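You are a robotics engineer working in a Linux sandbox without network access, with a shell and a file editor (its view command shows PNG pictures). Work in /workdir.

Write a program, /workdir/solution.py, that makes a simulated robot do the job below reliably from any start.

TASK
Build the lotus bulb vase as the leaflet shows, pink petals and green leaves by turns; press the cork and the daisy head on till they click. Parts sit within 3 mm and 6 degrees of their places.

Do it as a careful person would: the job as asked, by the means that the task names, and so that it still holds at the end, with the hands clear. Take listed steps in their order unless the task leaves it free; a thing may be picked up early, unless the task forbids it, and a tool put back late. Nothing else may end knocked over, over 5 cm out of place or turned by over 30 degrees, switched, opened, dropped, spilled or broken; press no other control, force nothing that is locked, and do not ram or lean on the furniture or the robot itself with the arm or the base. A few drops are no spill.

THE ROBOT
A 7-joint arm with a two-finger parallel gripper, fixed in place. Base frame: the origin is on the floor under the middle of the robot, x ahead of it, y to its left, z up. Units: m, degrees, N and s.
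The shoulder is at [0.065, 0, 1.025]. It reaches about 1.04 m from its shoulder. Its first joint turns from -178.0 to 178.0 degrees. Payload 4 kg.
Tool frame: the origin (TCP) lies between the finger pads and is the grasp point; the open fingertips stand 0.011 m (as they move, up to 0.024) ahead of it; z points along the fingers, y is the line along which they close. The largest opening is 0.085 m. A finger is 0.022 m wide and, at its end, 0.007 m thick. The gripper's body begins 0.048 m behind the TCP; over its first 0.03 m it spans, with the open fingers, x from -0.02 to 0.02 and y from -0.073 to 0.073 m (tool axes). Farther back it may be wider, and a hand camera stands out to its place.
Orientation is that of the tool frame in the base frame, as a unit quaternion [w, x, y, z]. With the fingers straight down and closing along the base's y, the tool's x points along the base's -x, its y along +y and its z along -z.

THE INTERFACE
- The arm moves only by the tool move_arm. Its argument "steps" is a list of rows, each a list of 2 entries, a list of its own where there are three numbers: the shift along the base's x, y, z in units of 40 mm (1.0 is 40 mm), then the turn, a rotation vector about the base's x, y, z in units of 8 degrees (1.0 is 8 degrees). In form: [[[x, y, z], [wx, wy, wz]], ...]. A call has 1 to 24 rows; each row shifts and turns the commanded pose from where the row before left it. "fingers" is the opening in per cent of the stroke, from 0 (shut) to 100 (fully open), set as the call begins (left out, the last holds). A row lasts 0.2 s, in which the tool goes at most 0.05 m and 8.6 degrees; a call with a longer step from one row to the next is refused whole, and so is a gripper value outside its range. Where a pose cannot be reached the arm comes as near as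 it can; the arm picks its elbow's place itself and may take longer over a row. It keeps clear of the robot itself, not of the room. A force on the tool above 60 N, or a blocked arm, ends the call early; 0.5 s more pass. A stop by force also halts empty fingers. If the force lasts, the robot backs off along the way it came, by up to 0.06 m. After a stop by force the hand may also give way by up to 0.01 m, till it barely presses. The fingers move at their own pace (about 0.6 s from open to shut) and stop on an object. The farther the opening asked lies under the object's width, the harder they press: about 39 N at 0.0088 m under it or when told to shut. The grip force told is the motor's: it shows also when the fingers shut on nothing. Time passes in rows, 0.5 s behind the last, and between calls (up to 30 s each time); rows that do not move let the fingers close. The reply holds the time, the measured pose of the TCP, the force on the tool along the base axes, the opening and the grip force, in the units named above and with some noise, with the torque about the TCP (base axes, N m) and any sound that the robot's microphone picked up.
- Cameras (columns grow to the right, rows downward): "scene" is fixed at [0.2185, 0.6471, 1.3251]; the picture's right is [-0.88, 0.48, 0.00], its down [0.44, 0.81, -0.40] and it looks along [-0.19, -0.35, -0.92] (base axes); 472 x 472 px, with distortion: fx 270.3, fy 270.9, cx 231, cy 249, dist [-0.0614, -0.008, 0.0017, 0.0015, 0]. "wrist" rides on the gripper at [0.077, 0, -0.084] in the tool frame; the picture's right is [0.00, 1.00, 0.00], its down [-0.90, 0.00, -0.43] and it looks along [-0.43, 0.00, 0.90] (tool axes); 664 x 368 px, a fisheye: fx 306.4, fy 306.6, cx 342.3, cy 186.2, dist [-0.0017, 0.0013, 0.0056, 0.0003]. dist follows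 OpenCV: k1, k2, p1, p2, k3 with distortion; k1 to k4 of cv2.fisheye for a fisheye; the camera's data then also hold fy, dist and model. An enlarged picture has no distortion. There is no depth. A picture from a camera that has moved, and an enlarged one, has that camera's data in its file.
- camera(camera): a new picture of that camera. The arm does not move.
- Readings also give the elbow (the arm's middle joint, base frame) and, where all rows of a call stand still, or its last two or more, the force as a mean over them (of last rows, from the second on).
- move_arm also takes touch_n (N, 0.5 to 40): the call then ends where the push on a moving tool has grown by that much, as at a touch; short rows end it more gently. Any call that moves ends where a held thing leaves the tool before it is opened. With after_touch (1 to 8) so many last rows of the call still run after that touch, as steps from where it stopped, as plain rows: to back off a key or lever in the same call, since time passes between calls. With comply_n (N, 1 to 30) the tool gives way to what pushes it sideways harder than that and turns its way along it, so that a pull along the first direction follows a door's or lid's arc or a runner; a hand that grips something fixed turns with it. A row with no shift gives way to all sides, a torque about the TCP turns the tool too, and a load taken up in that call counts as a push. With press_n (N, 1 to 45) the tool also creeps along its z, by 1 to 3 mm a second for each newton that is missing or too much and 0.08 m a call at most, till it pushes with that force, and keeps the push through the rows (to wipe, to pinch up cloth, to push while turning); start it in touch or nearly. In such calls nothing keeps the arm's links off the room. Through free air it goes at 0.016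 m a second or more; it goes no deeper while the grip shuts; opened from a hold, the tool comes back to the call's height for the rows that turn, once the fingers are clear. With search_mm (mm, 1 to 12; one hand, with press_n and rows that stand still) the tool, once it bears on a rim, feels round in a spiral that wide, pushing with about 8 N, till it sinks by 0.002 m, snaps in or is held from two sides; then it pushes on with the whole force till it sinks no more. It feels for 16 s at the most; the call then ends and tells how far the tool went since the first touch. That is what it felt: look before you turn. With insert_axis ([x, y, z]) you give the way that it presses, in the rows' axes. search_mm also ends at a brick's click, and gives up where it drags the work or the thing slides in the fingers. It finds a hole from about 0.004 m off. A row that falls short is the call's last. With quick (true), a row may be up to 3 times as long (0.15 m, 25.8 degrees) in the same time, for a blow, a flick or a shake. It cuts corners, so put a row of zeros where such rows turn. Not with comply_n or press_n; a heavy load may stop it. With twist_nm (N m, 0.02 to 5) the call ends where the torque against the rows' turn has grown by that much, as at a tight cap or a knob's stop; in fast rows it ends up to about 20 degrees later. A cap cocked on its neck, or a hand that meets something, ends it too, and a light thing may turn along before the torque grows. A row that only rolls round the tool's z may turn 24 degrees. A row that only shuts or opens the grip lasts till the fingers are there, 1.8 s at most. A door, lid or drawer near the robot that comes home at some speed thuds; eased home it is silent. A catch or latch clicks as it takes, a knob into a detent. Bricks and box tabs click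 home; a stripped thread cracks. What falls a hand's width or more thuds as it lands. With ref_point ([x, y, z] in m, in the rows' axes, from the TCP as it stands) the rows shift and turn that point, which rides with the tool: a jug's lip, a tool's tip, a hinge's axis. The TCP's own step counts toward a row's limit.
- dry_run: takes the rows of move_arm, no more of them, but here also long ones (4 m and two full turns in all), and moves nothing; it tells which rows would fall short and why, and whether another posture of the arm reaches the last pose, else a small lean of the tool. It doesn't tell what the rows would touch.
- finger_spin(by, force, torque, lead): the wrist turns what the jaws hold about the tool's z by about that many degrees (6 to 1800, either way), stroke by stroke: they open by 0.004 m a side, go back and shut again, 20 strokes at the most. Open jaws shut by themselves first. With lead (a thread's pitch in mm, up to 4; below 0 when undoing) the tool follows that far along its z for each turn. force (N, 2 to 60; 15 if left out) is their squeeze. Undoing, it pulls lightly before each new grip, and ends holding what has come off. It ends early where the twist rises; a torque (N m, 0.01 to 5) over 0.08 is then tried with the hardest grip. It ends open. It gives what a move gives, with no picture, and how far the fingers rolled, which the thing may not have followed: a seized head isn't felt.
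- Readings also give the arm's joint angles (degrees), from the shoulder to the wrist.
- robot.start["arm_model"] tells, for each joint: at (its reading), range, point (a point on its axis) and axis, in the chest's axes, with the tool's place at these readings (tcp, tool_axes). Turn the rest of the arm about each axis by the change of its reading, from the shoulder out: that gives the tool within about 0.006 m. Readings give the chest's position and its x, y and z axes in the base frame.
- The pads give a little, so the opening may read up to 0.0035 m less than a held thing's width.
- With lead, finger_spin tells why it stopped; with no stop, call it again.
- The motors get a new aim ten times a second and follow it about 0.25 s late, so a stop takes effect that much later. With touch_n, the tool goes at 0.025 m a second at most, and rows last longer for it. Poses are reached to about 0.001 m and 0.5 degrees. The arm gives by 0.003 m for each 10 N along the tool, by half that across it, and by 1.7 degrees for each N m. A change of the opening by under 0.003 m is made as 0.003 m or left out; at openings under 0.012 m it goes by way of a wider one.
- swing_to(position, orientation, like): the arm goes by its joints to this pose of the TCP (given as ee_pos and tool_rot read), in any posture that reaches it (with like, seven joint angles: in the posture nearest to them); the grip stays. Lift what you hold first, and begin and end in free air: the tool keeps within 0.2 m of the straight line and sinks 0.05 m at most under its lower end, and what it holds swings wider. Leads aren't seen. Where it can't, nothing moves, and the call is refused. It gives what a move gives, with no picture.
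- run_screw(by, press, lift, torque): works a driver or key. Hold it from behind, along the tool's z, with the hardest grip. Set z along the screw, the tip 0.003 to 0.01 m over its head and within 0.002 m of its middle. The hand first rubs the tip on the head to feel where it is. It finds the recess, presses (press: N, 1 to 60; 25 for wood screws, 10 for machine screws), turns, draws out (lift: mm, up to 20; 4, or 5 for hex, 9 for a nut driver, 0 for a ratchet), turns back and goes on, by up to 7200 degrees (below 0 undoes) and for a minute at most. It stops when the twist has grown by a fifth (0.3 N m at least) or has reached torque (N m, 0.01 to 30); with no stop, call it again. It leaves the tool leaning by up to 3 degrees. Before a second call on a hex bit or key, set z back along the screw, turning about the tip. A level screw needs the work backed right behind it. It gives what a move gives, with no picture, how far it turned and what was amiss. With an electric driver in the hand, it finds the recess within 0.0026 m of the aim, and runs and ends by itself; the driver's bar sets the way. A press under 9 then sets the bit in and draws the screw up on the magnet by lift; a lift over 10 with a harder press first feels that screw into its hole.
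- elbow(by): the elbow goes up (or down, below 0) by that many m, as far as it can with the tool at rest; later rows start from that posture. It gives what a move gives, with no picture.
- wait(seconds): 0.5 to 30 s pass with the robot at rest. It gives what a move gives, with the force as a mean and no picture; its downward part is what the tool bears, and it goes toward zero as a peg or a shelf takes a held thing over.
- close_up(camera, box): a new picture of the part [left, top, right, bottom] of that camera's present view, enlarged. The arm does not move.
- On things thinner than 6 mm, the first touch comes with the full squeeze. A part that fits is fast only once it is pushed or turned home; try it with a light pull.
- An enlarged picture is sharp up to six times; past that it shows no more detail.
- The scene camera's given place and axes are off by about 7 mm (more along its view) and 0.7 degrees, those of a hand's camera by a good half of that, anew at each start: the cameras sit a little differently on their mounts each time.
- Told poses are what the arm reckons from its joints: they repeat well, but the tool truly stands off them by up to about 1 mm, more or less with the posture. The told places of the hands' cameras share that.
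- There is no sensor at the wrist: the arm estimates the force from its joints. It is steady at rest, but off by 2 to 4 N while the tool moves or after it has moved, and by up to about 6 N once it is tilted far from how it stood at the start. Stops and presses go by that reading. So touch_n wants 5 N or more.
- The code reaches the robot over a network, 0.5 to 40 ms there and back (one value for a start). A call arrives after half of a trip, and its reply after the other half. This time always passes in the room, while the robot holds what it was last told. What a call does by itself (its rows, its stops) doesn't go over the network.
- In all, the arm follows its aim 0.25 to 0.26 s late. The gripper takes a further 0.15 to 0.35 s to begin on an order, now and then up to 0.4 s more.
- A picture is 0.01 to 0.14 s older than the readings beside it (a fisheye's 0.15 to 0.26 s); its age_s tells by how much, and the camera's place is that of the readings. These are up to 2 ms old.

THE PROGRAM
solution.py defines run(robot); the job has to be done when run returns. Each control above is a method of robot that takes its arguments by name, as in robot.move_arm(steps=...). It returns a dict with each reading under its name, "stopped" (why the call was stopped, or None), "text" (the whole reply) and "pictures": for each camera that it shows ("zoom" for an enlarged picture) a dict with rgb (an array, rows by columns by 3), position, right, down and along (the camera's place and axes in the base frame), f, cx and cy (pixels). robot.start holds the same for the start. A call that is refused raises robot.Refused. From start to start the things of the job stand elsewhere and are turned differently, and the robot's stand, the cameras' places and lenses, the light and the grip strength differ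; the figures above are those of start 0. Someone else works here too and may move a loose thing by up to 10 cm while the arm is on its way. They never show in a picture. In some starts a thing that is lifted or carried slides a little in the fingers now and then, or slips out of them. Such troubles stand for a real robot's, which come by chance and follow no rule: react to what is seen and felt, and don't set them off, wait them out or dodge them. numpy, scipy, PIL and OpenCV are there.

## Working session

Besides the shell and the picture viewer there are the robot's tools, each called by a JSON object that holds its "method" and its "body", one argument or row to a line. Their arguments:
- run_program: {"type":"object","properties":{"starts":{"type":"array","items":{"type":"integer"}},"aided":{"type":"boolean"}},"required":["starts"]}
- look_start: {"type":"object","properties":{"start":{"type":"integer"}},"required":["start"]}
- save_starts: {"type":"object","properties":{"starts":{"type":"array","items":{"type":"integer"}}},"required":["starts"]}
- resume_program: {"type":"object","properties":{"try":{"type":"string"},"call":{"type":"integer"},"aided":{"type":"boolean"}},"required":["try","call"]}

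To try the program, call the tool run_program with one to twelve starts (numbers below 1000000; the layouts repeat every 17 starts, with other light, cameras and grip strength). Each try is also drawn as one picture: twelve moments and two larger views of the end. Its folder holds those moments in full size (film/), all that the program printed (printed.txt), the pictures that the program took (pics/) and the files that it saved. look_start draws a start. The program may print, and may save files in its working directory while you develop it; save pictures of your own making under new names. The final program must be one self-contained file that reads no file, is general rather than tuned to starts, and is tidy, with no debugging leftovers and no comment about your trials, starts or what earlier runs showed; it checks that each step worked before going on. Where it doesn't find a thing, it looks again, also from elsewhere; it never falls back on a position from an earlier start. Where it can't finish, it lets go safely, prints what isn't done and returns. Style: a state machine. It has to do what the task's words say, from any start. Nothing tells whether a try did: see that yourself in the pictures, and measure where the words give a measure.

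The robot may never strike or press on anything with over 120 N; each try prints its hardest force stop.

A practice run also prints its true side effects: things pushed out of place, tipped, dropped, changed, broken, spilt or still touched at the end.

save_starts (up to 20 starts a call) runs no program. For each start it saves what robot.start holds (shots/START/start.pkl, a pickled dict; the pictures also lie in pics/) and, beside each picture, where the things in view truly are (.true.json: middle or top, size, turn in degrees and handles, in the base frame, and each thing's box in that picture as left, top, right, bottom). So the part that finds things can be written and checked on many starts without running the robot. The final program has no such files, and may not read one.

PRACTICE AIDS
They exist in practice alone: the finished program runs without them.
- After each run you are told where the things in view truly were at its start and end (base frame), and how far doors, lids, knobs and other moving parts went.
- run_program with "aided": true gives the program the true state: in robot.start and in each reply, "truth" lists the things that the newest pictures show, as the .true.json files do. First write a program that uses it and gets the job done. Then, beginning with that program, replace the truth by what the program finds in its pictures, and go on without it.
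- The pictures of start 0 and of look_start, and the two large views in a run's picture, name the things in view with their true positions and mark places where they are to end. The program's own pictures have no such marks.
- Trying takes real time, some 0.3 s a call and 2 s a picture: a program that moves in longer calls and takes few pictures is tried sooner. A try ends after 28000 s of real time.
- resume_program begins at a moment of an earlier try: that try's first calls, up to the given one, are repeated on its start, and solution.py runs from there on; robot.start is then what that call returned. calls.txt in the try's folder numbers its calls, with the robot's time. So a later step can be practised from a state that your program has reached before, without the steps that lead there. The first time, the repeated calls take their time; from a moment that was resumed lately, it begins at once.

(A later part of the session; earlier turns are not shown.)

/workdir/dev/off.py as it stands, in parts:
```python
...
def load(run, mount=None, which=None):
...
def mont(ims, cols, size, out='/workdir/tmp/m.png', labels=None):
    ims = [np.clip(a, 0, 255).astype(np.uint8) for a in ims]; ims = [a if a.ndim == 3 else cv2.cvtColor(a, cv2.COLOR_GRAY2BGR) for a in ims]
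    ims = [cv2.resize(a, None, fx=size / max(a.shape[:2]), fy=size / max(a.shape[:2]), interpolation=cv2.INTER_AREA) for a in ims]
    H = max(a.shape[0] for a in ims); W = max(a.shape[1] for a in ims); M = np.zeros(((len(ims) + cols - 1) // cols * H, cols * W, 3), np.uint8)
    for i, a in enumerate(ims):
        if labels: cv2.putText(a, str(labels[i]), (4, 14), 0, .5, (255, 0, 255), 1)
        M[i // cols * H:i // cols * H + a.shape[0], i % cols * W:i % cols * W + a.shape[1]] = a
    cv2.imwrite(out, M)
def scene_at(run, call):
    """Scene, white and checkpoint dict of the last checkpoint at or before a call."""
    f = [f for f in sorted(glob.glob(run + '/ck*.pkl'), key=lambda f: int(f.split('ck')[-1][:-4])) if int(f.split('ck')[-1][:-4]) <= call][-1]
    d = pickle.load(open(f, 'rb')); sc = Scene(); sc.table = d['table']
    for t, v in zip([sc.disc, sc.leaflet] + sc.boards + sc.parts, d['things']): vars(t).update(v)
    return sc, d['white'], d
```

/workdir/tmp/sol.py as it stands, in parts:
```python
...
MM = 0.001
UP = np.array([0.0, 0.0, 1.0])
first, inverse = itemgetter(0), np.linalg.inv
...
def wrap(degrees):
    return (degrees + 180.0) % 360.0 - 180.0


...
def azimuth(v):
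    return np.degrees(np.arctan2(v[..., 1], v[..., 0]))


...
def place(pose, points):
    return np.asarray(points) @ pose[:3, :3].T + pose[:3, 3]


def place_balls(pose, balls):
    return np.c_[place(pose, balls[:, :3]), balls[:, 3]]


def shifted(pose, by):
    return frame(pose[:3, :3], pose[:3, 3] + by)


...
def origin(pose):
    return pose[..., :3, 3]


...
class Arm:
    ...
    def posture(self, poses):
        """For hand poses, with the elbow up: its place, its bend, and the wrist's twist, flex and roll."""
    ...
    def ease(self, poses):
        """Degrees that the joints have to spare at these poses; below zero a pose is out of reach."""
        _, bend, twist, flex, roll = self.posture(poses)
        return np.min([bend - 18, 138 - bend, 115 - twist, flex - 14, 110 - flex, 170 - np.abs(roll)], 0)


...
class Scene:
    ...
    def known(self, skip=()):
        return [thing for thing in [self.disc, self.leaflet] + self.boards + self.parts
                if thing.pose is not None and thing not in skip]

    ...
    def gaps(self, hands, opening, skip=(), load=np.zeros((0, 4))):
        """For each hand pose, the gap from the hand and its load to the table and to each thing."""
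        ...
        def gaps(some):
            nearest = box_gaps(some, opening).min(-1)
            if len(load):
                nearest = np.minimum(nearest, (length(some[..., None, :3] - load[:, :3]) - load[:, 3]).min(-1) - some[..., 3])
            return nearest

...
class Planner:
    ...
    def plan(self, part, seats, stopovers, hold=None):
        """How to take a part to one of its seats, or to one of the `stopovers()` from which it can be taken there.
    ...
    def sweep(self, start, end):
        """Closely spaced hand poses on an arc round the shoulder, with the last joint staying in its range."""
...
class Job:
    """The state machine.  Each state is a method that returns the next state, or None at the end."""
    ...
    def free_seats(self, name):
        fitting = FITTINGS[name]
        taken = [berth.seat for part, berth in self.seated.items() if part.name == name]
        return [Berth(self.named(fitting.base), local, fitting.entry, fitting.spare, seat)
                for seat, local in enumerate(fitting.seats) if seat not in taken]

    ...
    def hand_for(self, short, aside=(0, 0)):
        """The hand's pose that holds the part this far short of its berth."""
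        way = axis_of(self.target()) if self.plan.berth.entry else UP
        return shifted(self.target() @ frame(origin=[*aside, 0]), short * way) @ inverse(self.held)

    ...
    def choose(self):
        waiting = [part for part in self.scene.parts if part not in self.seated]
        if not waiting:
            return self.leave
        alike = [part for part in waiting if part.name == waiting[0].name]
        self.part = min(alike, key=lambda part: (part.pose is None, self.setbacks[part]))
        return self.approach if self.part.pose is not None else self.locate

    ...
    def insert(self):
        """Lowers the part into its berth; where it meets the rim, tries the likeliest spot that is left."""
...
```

{"method": "resume_program", "body": {
  "try": "028_start4",
  "call": 602,
  "aided": true
}}

```text
start 4: the program ran to its end; ended at 1221 s after 139 calls; force stops 0; side effects: lotus bloom is still touched; picture: runs/029_start4/film.png
truly, at the start (base frame, m): slotted lotus disc middle [0.42, 0.47, 0.774], turned -47.0 degrees; pink craft stick petal middle [0.155, 0.682, 0.812], turned 34.0 degrees; green craft stick leaf middle [0.21, 0.601, 0.801], turned 34.0 degrees; pink craft stick petal middle [0.25, 0.686, 0.812], turned 34.0 degrees; green craft stick leaf middle [0.182, 0.642, 0.801], turned 34.0 degrees; pink craft stick petal middle [0.239, 0.558, 0.812], turned 34.0 degrees; green craft stick leaf middle [0.22, 0.729, 0.801], turned 34.0 degrees; pink craft stick petal middle [0.306, 0.603, 0.812], turned 34.0 degrees; green craft stick leaf middle [0.277, 0.646, 0.801], turned 34.0 degrees; large pearl ring middle [0.479, 0.307, 0.779], turned -48.0 degrees; dabbed bulb middle [0.56, 0.374, 0.825], turned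 -48.0 degrees; small pearl ring middle [0.526, 0.255, 0.778], turned -48.0 degrees; flower stem middle [0.618, 0.332, 0.807], turned -48.0 degrees; cork middle [0.553, 0.141, 0.779], turned -14.0 degrees; daisy head middle [0.718, 0.334, 0.771], turned -32.0 degrees
truly, at the end (base frame, m): slotted lotus disc middle [0.42, 0.471, 0.774], turned -47.0 degrees; pink craft stick petal middle [0.377, 0.516, 0.807], turned 43.0 degrees; green craft stick leaf middle [0.418, 0.412, 0.797], turned -2.0 degrees; pink craft stick petal middle [0.463, 0.425, 0.807], turned 43.0 degrees; green craft stick leaf middle [0.362, 0.473, 0.797], turned 88.0 degrees; pink craft stick petal middle [0.374, 0.428, 0.807], turned -47.0 degrees; green craft stick leaf middle [0.422, 0.529, 0.797], turned -2.0 degrees; pink craft stick petal middle [0.466, 0.514, 0.807], turned -47.0 degrees; green craft stick leaf middle [0.478, 0.468, 0.797], turned 88.0 degrees; dabbed bulb middle [0.42, 0.471, 0.833], turned -23.0 degrees; small pearl ring middle [0.42, 0.471, 0.857], turned 34.0 degrees; flower stem middle [0.42, 0.471, 0.921], turned -20.0 degrees; cork middle [0.42, 0.471, 0.889], turned 21.0 degrees; daisy head middle [0.42, 0.471, 0.963], turned 12.0 degrees; trimmings board middle [0.556, 0.289, 0.77], turned -48.0 degrees; lotus leaflet middle [0.58, 0.738, 0.893], turned -53.0 degrees
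stem [419.18 470.51 881.92] [ 0.02  0.11 57.3 ] hand x in target [0.85 0.49 0.18]
 0.0  0.0 [-0.13 -0.11  7.15] [0.1 1.  1.9]
 1.5  0.0 [1.56 0.01 6.75] [-0.1 -1.1  1.6]
 1.1  1.1 [1.49 1.55 6.97] [0.4 0.9 1.6]
 0.0  1.5 [0.55 1.55 6.86] [-1.2 -0.5  2.7]
-1.1  1.1 [-1.06  0.9   8.06] [-0.6 -0.1  0.5]
-1.5  0.0 [-1.39  0.11  6.95] [-0.9 -0.2  1.8]
-1.1 -1.1 [-0.35 -1.07  7.15] [-0.6 -0.1  3. ]
-0.0 -1.5 [-0.58 -2.04  7.05] [0.4 0.3 2. ]
 1.1 -1.1 [ 2.04 -0.76  6.56] [ 0.  -0.1  0.7]
 3.0  0.0 [ 3.34 -0.11  7.95] [ 0.3 -1.1  1.4]
 2.1  2.1 [2.64 1.87 7.86] [1.1 0.2 0.8]
 0.0  3.0 [0.64 2.62 8.05] [-2.1 -0.3  1.1]
-2.1  2.1 [-2.21  1.89  7.76] [-0.4 -0.7  1.2]
-3.0  0.0 [-3.13 -0.5   8.14] [ 0.7  0.4 -1.2]
-2.1 -2.1 [-2.02 -1.7   7.96] [-0.8 -0.9 -1. ]
-0.0 -3.0 [ 0.67 -2.9   8.05] [ 0.9 -0.3  0.1]
 2.1 -2.1 [ 2.6  -2.1   7.06] [0.1 0.2 1. ]
 0.0  0.0 [0.53 0.24 6.67] [ 0.8 -0.2 -0.7]
[-0.64  0.23  6.75] [-0.5 -0.2  2. ] False
[-0.12  0.25  6.45] [-0.7 -0.5  2.7] False
[-0.01 -0.21  6.06] [0.1 0.3 4.9] False
[0.23 0.17 5.76] [-0.1 -0.1  6.8] False
[0.95 0.44 3.58] [ 0.1 -0.6 12.9] False
[ 0.5   0.04 -0.34] [ 0.2 -0.8 11.8] True
[('flower stem', [0.42, 0.471, 0.921], 0), ('daisy head', [0.42, 0.471, 0.963], 1)]
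calls 740 shots 112 cpu 4
```

```bash
cd /workdir; sed -n '/CHOOSE cork #184/,/CHOOSE petal #237/p' runs/028_start11/log.txt | cut -c1-330; sed -n 190,200p runs/028_start11/calls.txt | cut -c1-300; grep -l "left the tool" runs/*/log.txt
```

```text
CHOOSE cork #184 cpu 42
APPROACH petal #184 cpu 42
   plan w18 cost 0.00 lean 3->20 roll 68->-58 final ('disc', 3) [ 0.   0.  58.1]
   confirm petal True [311.8 501.8 812.1] tilt 2.5 moved [ 0.9 -0.6 -0.1] shot 47
GRASP petal #189 cpu 43
     #191 5 {'touch_n': 7} z829.6 F [-0.7, -0.3, 1.4] w31.6 0.1 |  | 
     #193 2 {'touch_n': 7} z827.1 F [-0.6, 1.3, 1.7] w31.6 0.0 |  | 
     #194 3 {'fingers': 10.588235294117649} z827.1 F [-0.7, 1.3, 1.7] w18.0 28.6 |  | 
CARRY petal #195 cpu 43
     #196 24 {} z942.5 F [-0.9, 0.0, 0.1] w9.2 0.1 | stopped in row 4: the held thing left the tool | 
RECOVER petal #196 cpu 43 the hand did not get where it should (stopped in row 4: the held thing left the tool; the commanded pose is now the measured one)
   short 18.31
CHOOSE petal #198 cpu 43
APPROACH petal #198 cpu 43
   plan w18 cost 0.01 lean 2->25 roll 76->59 final ('disc', 1) [ 0.   1.6 58.1]
   confirm petal True [323.8 374.4 812. ] tilt 3.0 moved [ 0.1 -0.3 -0.1] shot 48
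GRASP petal #203 cpu 44
     #205 5 {'touch_n': 7} z829.3 F [-0.6, -0.3, 1.1] w33.3 0.1 |  | 
     #208 2 {'touch_n': 7} z827.2 F [-0.2, -0.6, 0.9] w33.3 0.0 |  | 
     #209 3 {'fingers': 10.588235294117649} z827.2 F [0.9, 0.0, 1.2] w18.0 33.0 |  | 
CARRY petal #210 cpu 44
   measure petal 0.74/0.84 [-0.11 -1.18  0.04] mm [-1.4  0.1 -0.1] deg shot 50
   disc 1.00 [ 0.62 -0.14 -0.03] mm [ 0. -0. -0.] deg shot 51
INSERT petal #216 cpu 44
     #226 20 {'touch_n': 5} z834.9 F [-1.7, -0.3, 1.6] w18.0 32.5 | stopped in row 8: the force on the tool changed by as much as was asked | 
       at [ 0.3  0.5 14.1] aim [-0. -0.]
     #229 19 {'touch_n': 5} z823.5 F [-1.0, 0.1, 1.8] w18.0 32.2 | stopped in row 19: the force on the tool changed by as much as was asked | 
       at [-0.6 -0.6  1.5] aim [-0.  -0.6]
     #230 5 {'touch_n': 6} z823.5 F [-2.0, 1.2, 1.4] w18.0 32.4 | stopped in row 5: the force on the tool changed by as much as was asked | 
       at [-0.6 -0.3  1.5] aim [-0.  -0.6]
     #231 5 {'touch_n': 8} z822.5 F [-3.6, 0.0, 7.4] w18.0 32.4 |  | 
       at [-0.1 -0.3  0.5] aim [-0.  -0.6]
RELEASE petal #231 cpu 44
   short 0.53
CHECK petal #234 cpu 44
   disc 0.97 [-0.14 -0.26  0.05] mm [-0.  0.  0.] deg shot 52
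   measure petal 0.72/0.78 [-0.24 -0.35 -0.8 ] mm [-0.1 -0.1  0.6] deg shot 53
   off [-0.24 -0.4  -0.78] mm [-4.1 -0.1  0.6] deg
CHOOSE petal #237 cpu 45
190 290.4 s move_arm
191 292.0 s move_arm
192 294.1 s move_arm
193 295.0 s move_arm
194 296.5 s move_arm
195 298.2 s move_arm
196 300.4 s move_arm
197 301.9 s move_arm
198 303.2 s move_arm
199 304.6 s move_arm
200 306.4 s move_arm
runs/017_start5/log.txt
runs/024_start4/log.txt
runs/024_start9/log.txt
runs/028_start11/log.txt
```

```bash
cd /workdir; for r in 017_start5 024_start4 024_start9; do grep -B6 -A3 "left the tool" runs/$r/log.txt | cut -c1-220 | head -14; echo; done; for r in runs/01[7-9]* runs/02*; do echo $r $(grep -c "^CARRY" $r/log.txt) $(grep -c "left the tool" $r/log.txt); done
```

```text
   confirm petal True [374.  439.1 811.4] tilt 2.2 moved [ 0.1 -0.4 -0. ] shot 53
GRASP petal #223 cpu 41
     #225 5 {'touch_n': 7} z837.9 F [-0.4, -0.5, 0.6] w32.0 0.0 | None | joints allow a turn about the tool's z of: [300.0, -130.0]
     #227 2 {'touch_n': 7} z836.1 F [-1.1, 0.0, 0.1] w32.0 0.0 | None | joints allow a turn about the tool's z of: [300.0, -130.0]
     #228 3 {'fingers': 10.588235294117649} z836.1 F [-0.9, 0.2, -0.1] w18.0 32.0 | None | mean force: [-0.88, 0.12, -0.03] joints allow a turn about the tool's z of: [300.0, -130.0]
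CARRY petal #229 cpu 41
     #230 13 {} z883.3 F [-2.0, 1.4, 1.2] w4.4 0.0 | stopped in row 7: the held thing left the tool; the commanded pose is now the measured one | joints allow a turn about the tool's z of: [270.0, -140.0] stopped in row 
RECOVER petal #230 cpu 41 the hand did not get where it should (stopped in row 7: the held thing left the tool; the commanded pose is now the measured one)

     #246 3 {'fingers': 10.588235294117649} z836.9 F [-0.6, 0.9, 0.9] w18.0 22.5 |  | 
CARRY petal #247 cpu 31
   measure petal 0.77 [-0.02 -0.99 -0.78] mm [ 0.6 -0.  -0.2] deg shot 50
   disc 0.99 [ 0.17 -0.22 -0.15] mm [-0. -0.  0.] deg shot 51
INSERT petal #251 cpu 32
     #261 10 {'touch_n': 6} z843.4 F [-0.8, 0.8, 0.4] w18.0 23.1 | stopped in row 6: the force on the tool changed by as much as was asked | 
     #262 2 {'press_n': 9, 'search_mm': 2.5} z835.6 F [0.1, 0.3, 1.0] w8.4 0.0 | stopped in row 2: the held thing left the tool | the tool went since the first touch: [-0.005, -0.0015, -0.008]
RECOVER petal #262 cpu 32 the petal slipped out
   short 5.45
CHOOSE petal #264 cpu 32

     #280 3 {'fingers': 10.588235294117649} z836.4 F [0.0, -0.6, 0.6] w18.0 44.4 |  | 
CARRY petal #281 cpu 34
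   measure petal 0.74 [ 0.54  0.2  -1.63] mm [ 0.3 -0.5  0.5] deg shot 55
   disc 1.00 [-0.53  0.09  0.03] mm [ 0.  0. -0.] deg shot 56
INSERT petal #287 cpu 35
     #292 10 {'touch_n': 6} z845.0 F [-0.7, -2.0, 0.3] w18.0 45.2 | stopped in row 4: the force on the tool changed by as much as was asked | 
     #293 2 {'press_n': 9, 'search_mm': 2.5} z840.7 F [-0.6, -0.9, -1.1] w8.8 0.1 | stopped in row 2: the held thing left the tool | the tool went since the first touch: [-0.0073, 0.002, -0.0044]
RECOVER petal #293 cpu 35 the petal slipped out
   short 9.69
CHOOSE petal #295 cpu 35

runs/017_start5 7 2
runs/018_start5
runs/019_start5
runs/020_start5
runs/021_start5
runs/022_start5
runs/023_start5
runs/024_start11 10 0
runs/024_start4 8 1
runs/024_start9 8 1
runs/025_start11 0 0
runs/026_start11 1 0
runs/027_start11 18 0
runs/027_start4 18 0
runs/027_start9 19 0
runs/028_start11 8 2
runs/028_start4 21 0
runs/028_start9 15 0
runs/029_start4 1 0grep: runs/018_start5/log.txt: No such file or directory
grep: runs/018_start5/log.txt: No such file or directory
grep: runs/019_start5/log.txt: No such file or directory
grep: runs/019_start5/log.txt: No such file or directory
grep: runs/020_start5/log.txt: No such file or directory
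grep: runs/020_start5/log.txt: No such file or directory
grep: runs/021_start5/log.txt: No such file or directory
grep: runs/021_start5/log.txt: No such file or directory
grep: runs/022_start5/log.txt: No such file or directory
grep: runs/022_start5/log.txt: No such file or directory
grep: runs/023_start5/log.txt: No such file or directory
grep: runs/023_start5/log.txt: No such file or directory
```

```bash
cd /workdir; cat dev/reach.py; sed -n '/CHOOSE leaf #514/,/INSERT/p' runs/028_start4/log.txt | cut -c1-200; grep -n "petal" runs/028_start11/log.txt | tail -22 | cut -c1-200
```

```text
from off import *
import json
class R: pass
def world(n, yaw=None):
    r = R(); r.start = pickle.load(open(f'/workdir/shots/{n}/start.pkl', 'rb')); job = Job(r); sc = job.scene
    T = [t for g in glob.glob(f'/workdir/shots/{n}/pics/*.true.json') for t in (lambda j: j if isinstance(j, list) else j.get('things', j))(json.load(open(g)))]
    d = [t for t in T if 'disc' in t['name']][0]; sc.table = .76; sc.disc.pose = yawed(d['yaw'] if yaw is None else yaw, d['centre'][:2] + [.78])
    l = [t for t in T if 'leaflet' in t['name']]
    if l: sc.leaflet.pose = yawed(l[0]['yaw'], l[0]['centre'][:2] + [.76]) @ frame(origin=[0, -.0965, 0])
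    for p in sc.parts[:4]: job.seated[p] = job.free_seats(p.name)[0]; p.pose = job.seated[p].pose
    return job
if __name__ == '__main__':
  for n in range(17):
    job = world(n); sc = job.scene; pl = job.planner; out = ''
    az = azimuth(origin(sc.disc.pose) - job.arm.shoulder)
    far = int(round(wrap(az - azimuth(sc.disc.pose[:3, 0])) / 45)); sc.disc.pose = sc.disc.pose @ yawed(45 * far)
    for parts in (sc.parts[4:8], sc.parts[8:12]):
        job.goal = lambda p, k: job.free_seats(p.name)[k].pose
        for k, p in enumerate(parts):
            g = job.goal(p, k); c, H = pl.holds(p, p.shape.grips, g, pl.LET_GO); own = np.array([q.cost for q in p.shape.grips]); i = (c + own).argmin()
            lean = np.degrees(np.arcsin(-axis_of(H[i]) @ unit((origin(g) - origin(sc.disc.pose)) * [1, 1, 0])))
            gp = min(sc.gaps(H[i][None], o, (p,)).min() for o in (p.shape.grips[i].width + pl.LET_GO, p.shape.grips[i].width))
            out += ' %4.1f(%3.0f,g%2.0f,e%2.0f)' % (c[i], lean, gp * 1000, job.arm.ease(H[i])) if np.isfinite(c[i]) else '      ---        '
        for k, p in enumerate(parts): p.pose = job.goal(p, k) @ frame(turn([1, 0, 0], -4))
        out += ' |'
    print('%2d r%.2f %3.0f' % (n, length((origin(sc.disc.pose) - job.arm.shoulder)[:2]), wrap(azimuth(sc.disc.pose[:3, 0]) - az)), out, flush=True)
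CHOOSE leaf #514 cpu 52
APPROACH leaf #514 cpu 52
   plan w18 cost 0.00 lean 1->20 roll 53->138 final ('disc', 3) [ 0.   0.  48.1]
   confirm leaf True [276.6 646.  800.5] tilt 0.1 moved [ 0.1  0.2 -0.1] shot 87
GRASP leaf #518 cpu 52
     #520 5 {'touch_n': 7} z819.0 F [-1.4, 0.2, 0.1] w31.9 0.0 |  | 
     #521 2 {'touch_n': 7} z816.4 F [-1.4, 1.1, 0.1] w31.9 0.0 |  | 
     #522 3 {'fingers': 10.588235294117649} z816.4 F [-1.3, 1.2, 0.4] w18.0 23.9 |  | 
CARRY leaf #523 cpu 52
RECOVER leaf #523 cpu 54 the hand did not get where it should (no way there)
   short -44.47
CARRY leaf #524 cpu 54
RECOVER leaf #524 cpu 56 the hand did not get where it should (no way there)
   short -25.59
CARRY leaf #525 cpu 56
RECOVER leaf #525 cpu 58 the hand did not get where it should (no way there)
   short -6.50
CARRY leaf #526 cpu 58
   measure leaf 0.95/0.94 [ 0.01 -0.75  0.02] mm [-1.2  0.1  0. ] deg shot 89
   disc 1.00 [0.26 0.04 0.09] mm [ 0. -0.  0.] deg shot 90
INSERT leaf #532 cpu 59
171:APPROACH petal #267 cpu 46
173:   confirm petal True [219.4 482.1 812. ] tilt 3.3 moved [ 0.1  0.7 -0.2] shot 60
174:GRASP petal #271 cpu 47
178:CARRY petal #282 cpu 47
179:   measure petal 1.02/0.86 [-0.15 -1.54  0.09] mm [-1.7  0.1  0.4] deg shot 62
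181:INSERT petal #288 cpu 47
188:RELEASE petal #306 cpu 47
190:CHECK petal #309 cpu 47
192:   measure petal 0.90/0.88 [ 0.46 -0.32  1.96] mm [ 6.4  0.1 -0.1] deg shot 65
194:CHOOSE petal #312 cpu 47
195:LOCATE petal #312 cpu 47
196:   missing ['petal']
198:APPROACH petal #318 cpu 48
199:RECOVER petal #318 cpu 48 there is no way to move the petal
200:CHOOSE petal #320 cpu 48
201:LOCATE petal #320 cpu 48
203:APPROACH petal #323 cpu 49
204:RECOVER petal #323 cpu 49 there is no way to move the petal
205:CHOOSE petal #325 cpu 49
206:LOCATE petal #325 cpu 49
208:APPROACH petal #328 cpu 49
209:RECOVER petal #328 cpu 50 there is no way to move the petal
```

```bash
cd /workdir; python3 - <<'E'
import sys; sys.path.insert(0,'dev')
from off import *
S=load('runs/028_start11'); print(sorted(S)[-12:])
T=load('runs/028_start4',which=[87,93])
mont([S[k].rgb[:,:,::-1] for k in sorted(S)[-4:]]+[s.rgb[:,:,::-1] for s in T.values()],3,500,labels=sorted(S)[-4:]+list(T))
E
```

```text
[58, 59, 60, 61, 62, 63, 64, 65, 66, 67, 68, 69]
```

View /workdir/tmp/m.png

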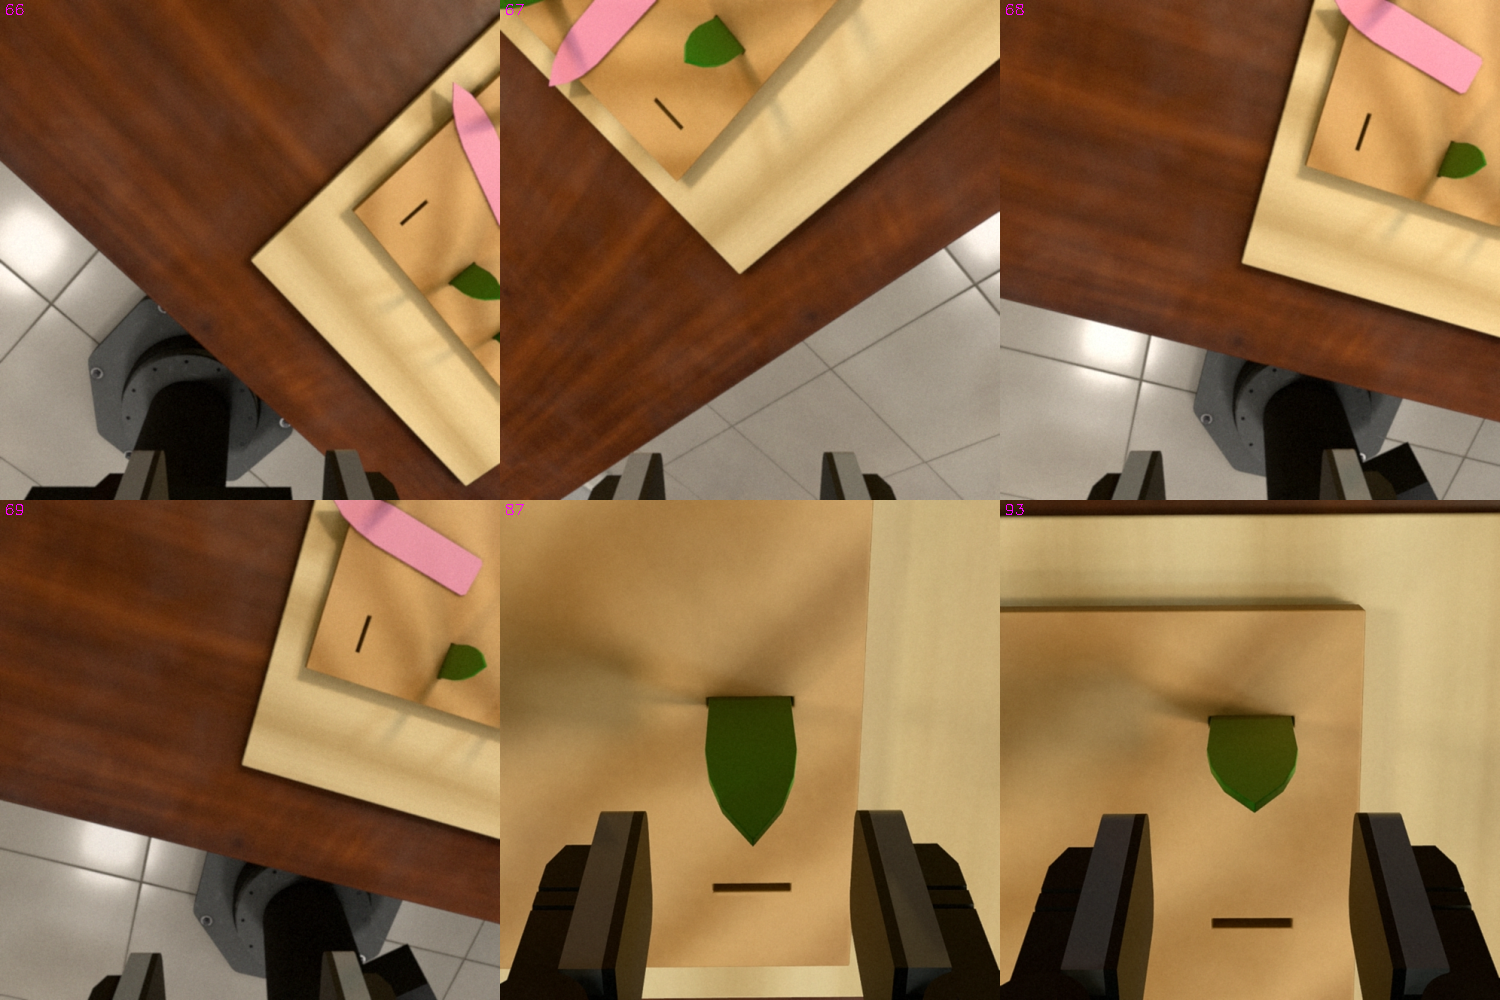

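```bash
cd /workdir; cat >> dev/off.py <<'E'
class _R: pass
def job_at(run, call):
    """A Job without a robot, in the state of a checkpoint."""
    r = _R(); r.start = pickle.load(open('/workdir/shots/0/start.pkl', 'rb')); job = Job(r)
    sc, white, d = scene_at(run, call)
    for t, v in zip([job.scene.disc, job.scene.leaflet] + job.scene.boards + job.scene.parts, d['things']): vars(t).update(v)
    job.scene.table = d['table']; job.camera.mount = d['mount']; job.lookout.white = white; job.arm.shoulder = d['shoulder']; job.arm.links = d['links']
    job.arm.aim = job.arm.pose = d['aim']; job.arm.joints[6] = job.arm.posture(d['aim'])[4]
    for i, s in d['seated'].items(): job.seated[job.scene.parts[i]] = next(b for b in job.free_seats(job.scene.parts[i].name) if b.seat == s)
    return job
E
cd dev; python3 - <<'E'
from off import *
job=job_at('../runs/028_start4',514); job.choose(); part=job.part; pl=job.planner
job.plan=plan=pl.plan(part,job.free_seats('leaf'),job.stopovers); job.held=inverse(plan.hand)@part.pose
start=shifted(plan.hand,.022*UP); goal=job.hand_for(plan.berth.entry+job.HOVER); load=place_balls(job.held,part.shape.balls); job.arm.opening=.018
ends=np.array([start,goal]); names=['table']+[t.name for t in job.scene.known((part,))]
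print(origin(ends), job.arm.ease(ends)); print(dict(zip(names,(job.scene.gaps(ends,.018,(part,),load).min(0)*1000).round(1))))
needed=np.minimum(job.scene.gaps(ends,.018,(part,),load).min(0)-.7*MM,.012)
for rise in np.arange(0,.3,.025):
    h=origin(ends)[:,2].min()+rise; tops=[shifted(p,max(h-p[2,3],0)*UP) for p in ends]
    legs=[pl.sweep(a,b) for a,b in ((start,tops[0]),tops,(tops[1],goal))]
    print('%.3f'%rise,[(round(job.arm.ease(np.array(l)).min()),[(names[i],round(g*1000,1)) for i,g in enumerate(job.scene.gaps(np.array(l),.018,(part,),load).min(0)) if g<=needed[i]]) for l in legs])
E
```

```text
[[0.28 0.65 0.84]
 [0.49 0.47 0.84]] [22.87  7.75]
{'table': np.float64(29.9), 'disc': np.float64(13.1), 'leaflet': np.float64(20.0), 'petal board': np.float64(11.9), 'trimmings board': np.float64(20.0), 'large ring': np.float64(20.0), 'bulb': np.float64(20.0), 'small ring': np.float64(20.0), 'cork': np.float64(20.0), 'petal': np.float64(20.0), 'leaf': np.float64(20.0), 'stem': np.float64(20.0), 'daisy': np.float64(20.0)}
0.000 [(23, []), (8, [('disc', np.float64(10.7)), ('large ring', np.float64(11.9)), ('bulb', np.float64(-2.5)), ('small ring', np.float64(-1.9)), ('cork', np.float64(-4.0)), ('petal', np.float64(-2.8))]), (8, [])]
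0.025 [(21, []), (5, [('bulb', np.float64(3.3)), ('small ring', np.float64(8.0)), ('cork', np.float64(0.3)), ('petal', np.float64(6.3))]), (5, [])]
0.050 [(18, []), (0, [('small ring', np.float64(11.5)), ('cork', np.float64(11.8))]), (0, [])]
0.075 [(14, []), (-7, []), (-7, [])]
0.100 [(10, []), (-18, []), (-18, [])]
0.125 [(3, []), (-18, []), (-18, [])]
0.150 [(-7, []), (-18, []), (-18, [])]
0.175 [(-18, []), (-18, []), (-18, [])]
0.200 [(-18, []), (-18, []), (-18, [])]
0.225 [(-18, []), (-18, []), (-18, [])]
0.250 [(-18, []), (-20, []), (-20, [])]
0.275 [(-18, []), (-22, []), (-22, [])]
```

```bash
cd /workdir/dev; python3 - <<'E'
from off import *
for run,c in (('028_start4',47),('028_start9',52),('028_start11',47),('027_start4',60)):
    sc,w,d=scene_at('../runs/'+run,c); B=inverse(sc.boards[0].pose)
    P=np.array([place(B,place(p.pose,5*MM*UP)) for p in sc.parts[4:12]])*1000
    N=np.c_[np.round((P[:,0]-25)/50)*50+25,np.sign(P[:,1])*40]
    print(run,(P[:,:2]-N).T.round(1),P[:,2].round(1), [round(wrap(2*azimuth((B@p.pose)[:3,0]))/2,1) for p in sc.parts[4:12]])
E
```

```text
028_start4 [[-0.9 -0.8 -0.9 -0.3 -0.8 -1.1 -0.9 -0.7]
 [ 1.1  0.5  1.   1.   0.6  0.3  0.7  0.8]] [12.9 13.  12.9 13.  13.  12.9 13.  12.9] [np.float64(86.5), np.float64(89.9), np.float64(85.0), np.float64(89.1), np.float64(88.4), np.float64(88.1), np.float64(89.6), np.float64(89.9)]
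028_start9 [[ 0.2 -1.8 -0.4 -0.4 -0.7 -0.4 -0.6 -1.9]
 [ 1.7  0.   1.   0.6  0.2  0.3  0.3  1.8]] [12.9 13.  12.9 12.9 12.9 12.9 12.9 12.9] [np.float64(86.4), np.float64(88.1), np.float64(86.3), np.float64(88.9), np.float64(89.3), np.float64(89.2), np.float64(89.7), np.float64(86.6)]
028_start11 [[ 0.1  0.   0.  -1.2 -0.2 -0.3 -1.1 -1. ]
 [ 0.4  0.1  0.   0.7  0.5  0.2  0.1  0.7]] [13. 13. 13. 13. 13. 13. 13. 13.] [np.float64(83.9), np.float64(89.8), np.float64(88.8), np.float64(88.2), np.float64(87.9), np.float64(88.7), np.float64(88.8), np.float64(-89.7)]
027_start4 [[-0.8 -0.7 -0.2 -1.  -0.9 -0.9 -0.6 -0.8]
 [ 0.7  0.2  0.8  0.3  0.3 -0.   0.6  0.4]] [12.9 13.  13.  13.  13.  13.  13.  13. ] [np.float64(86.6), np.float64(89.6), np.float64(88.4), np.float64(83.7), np.float64(86.8), np.float64(87.5), np.float64(89.9), np.float64(88.8)]
```

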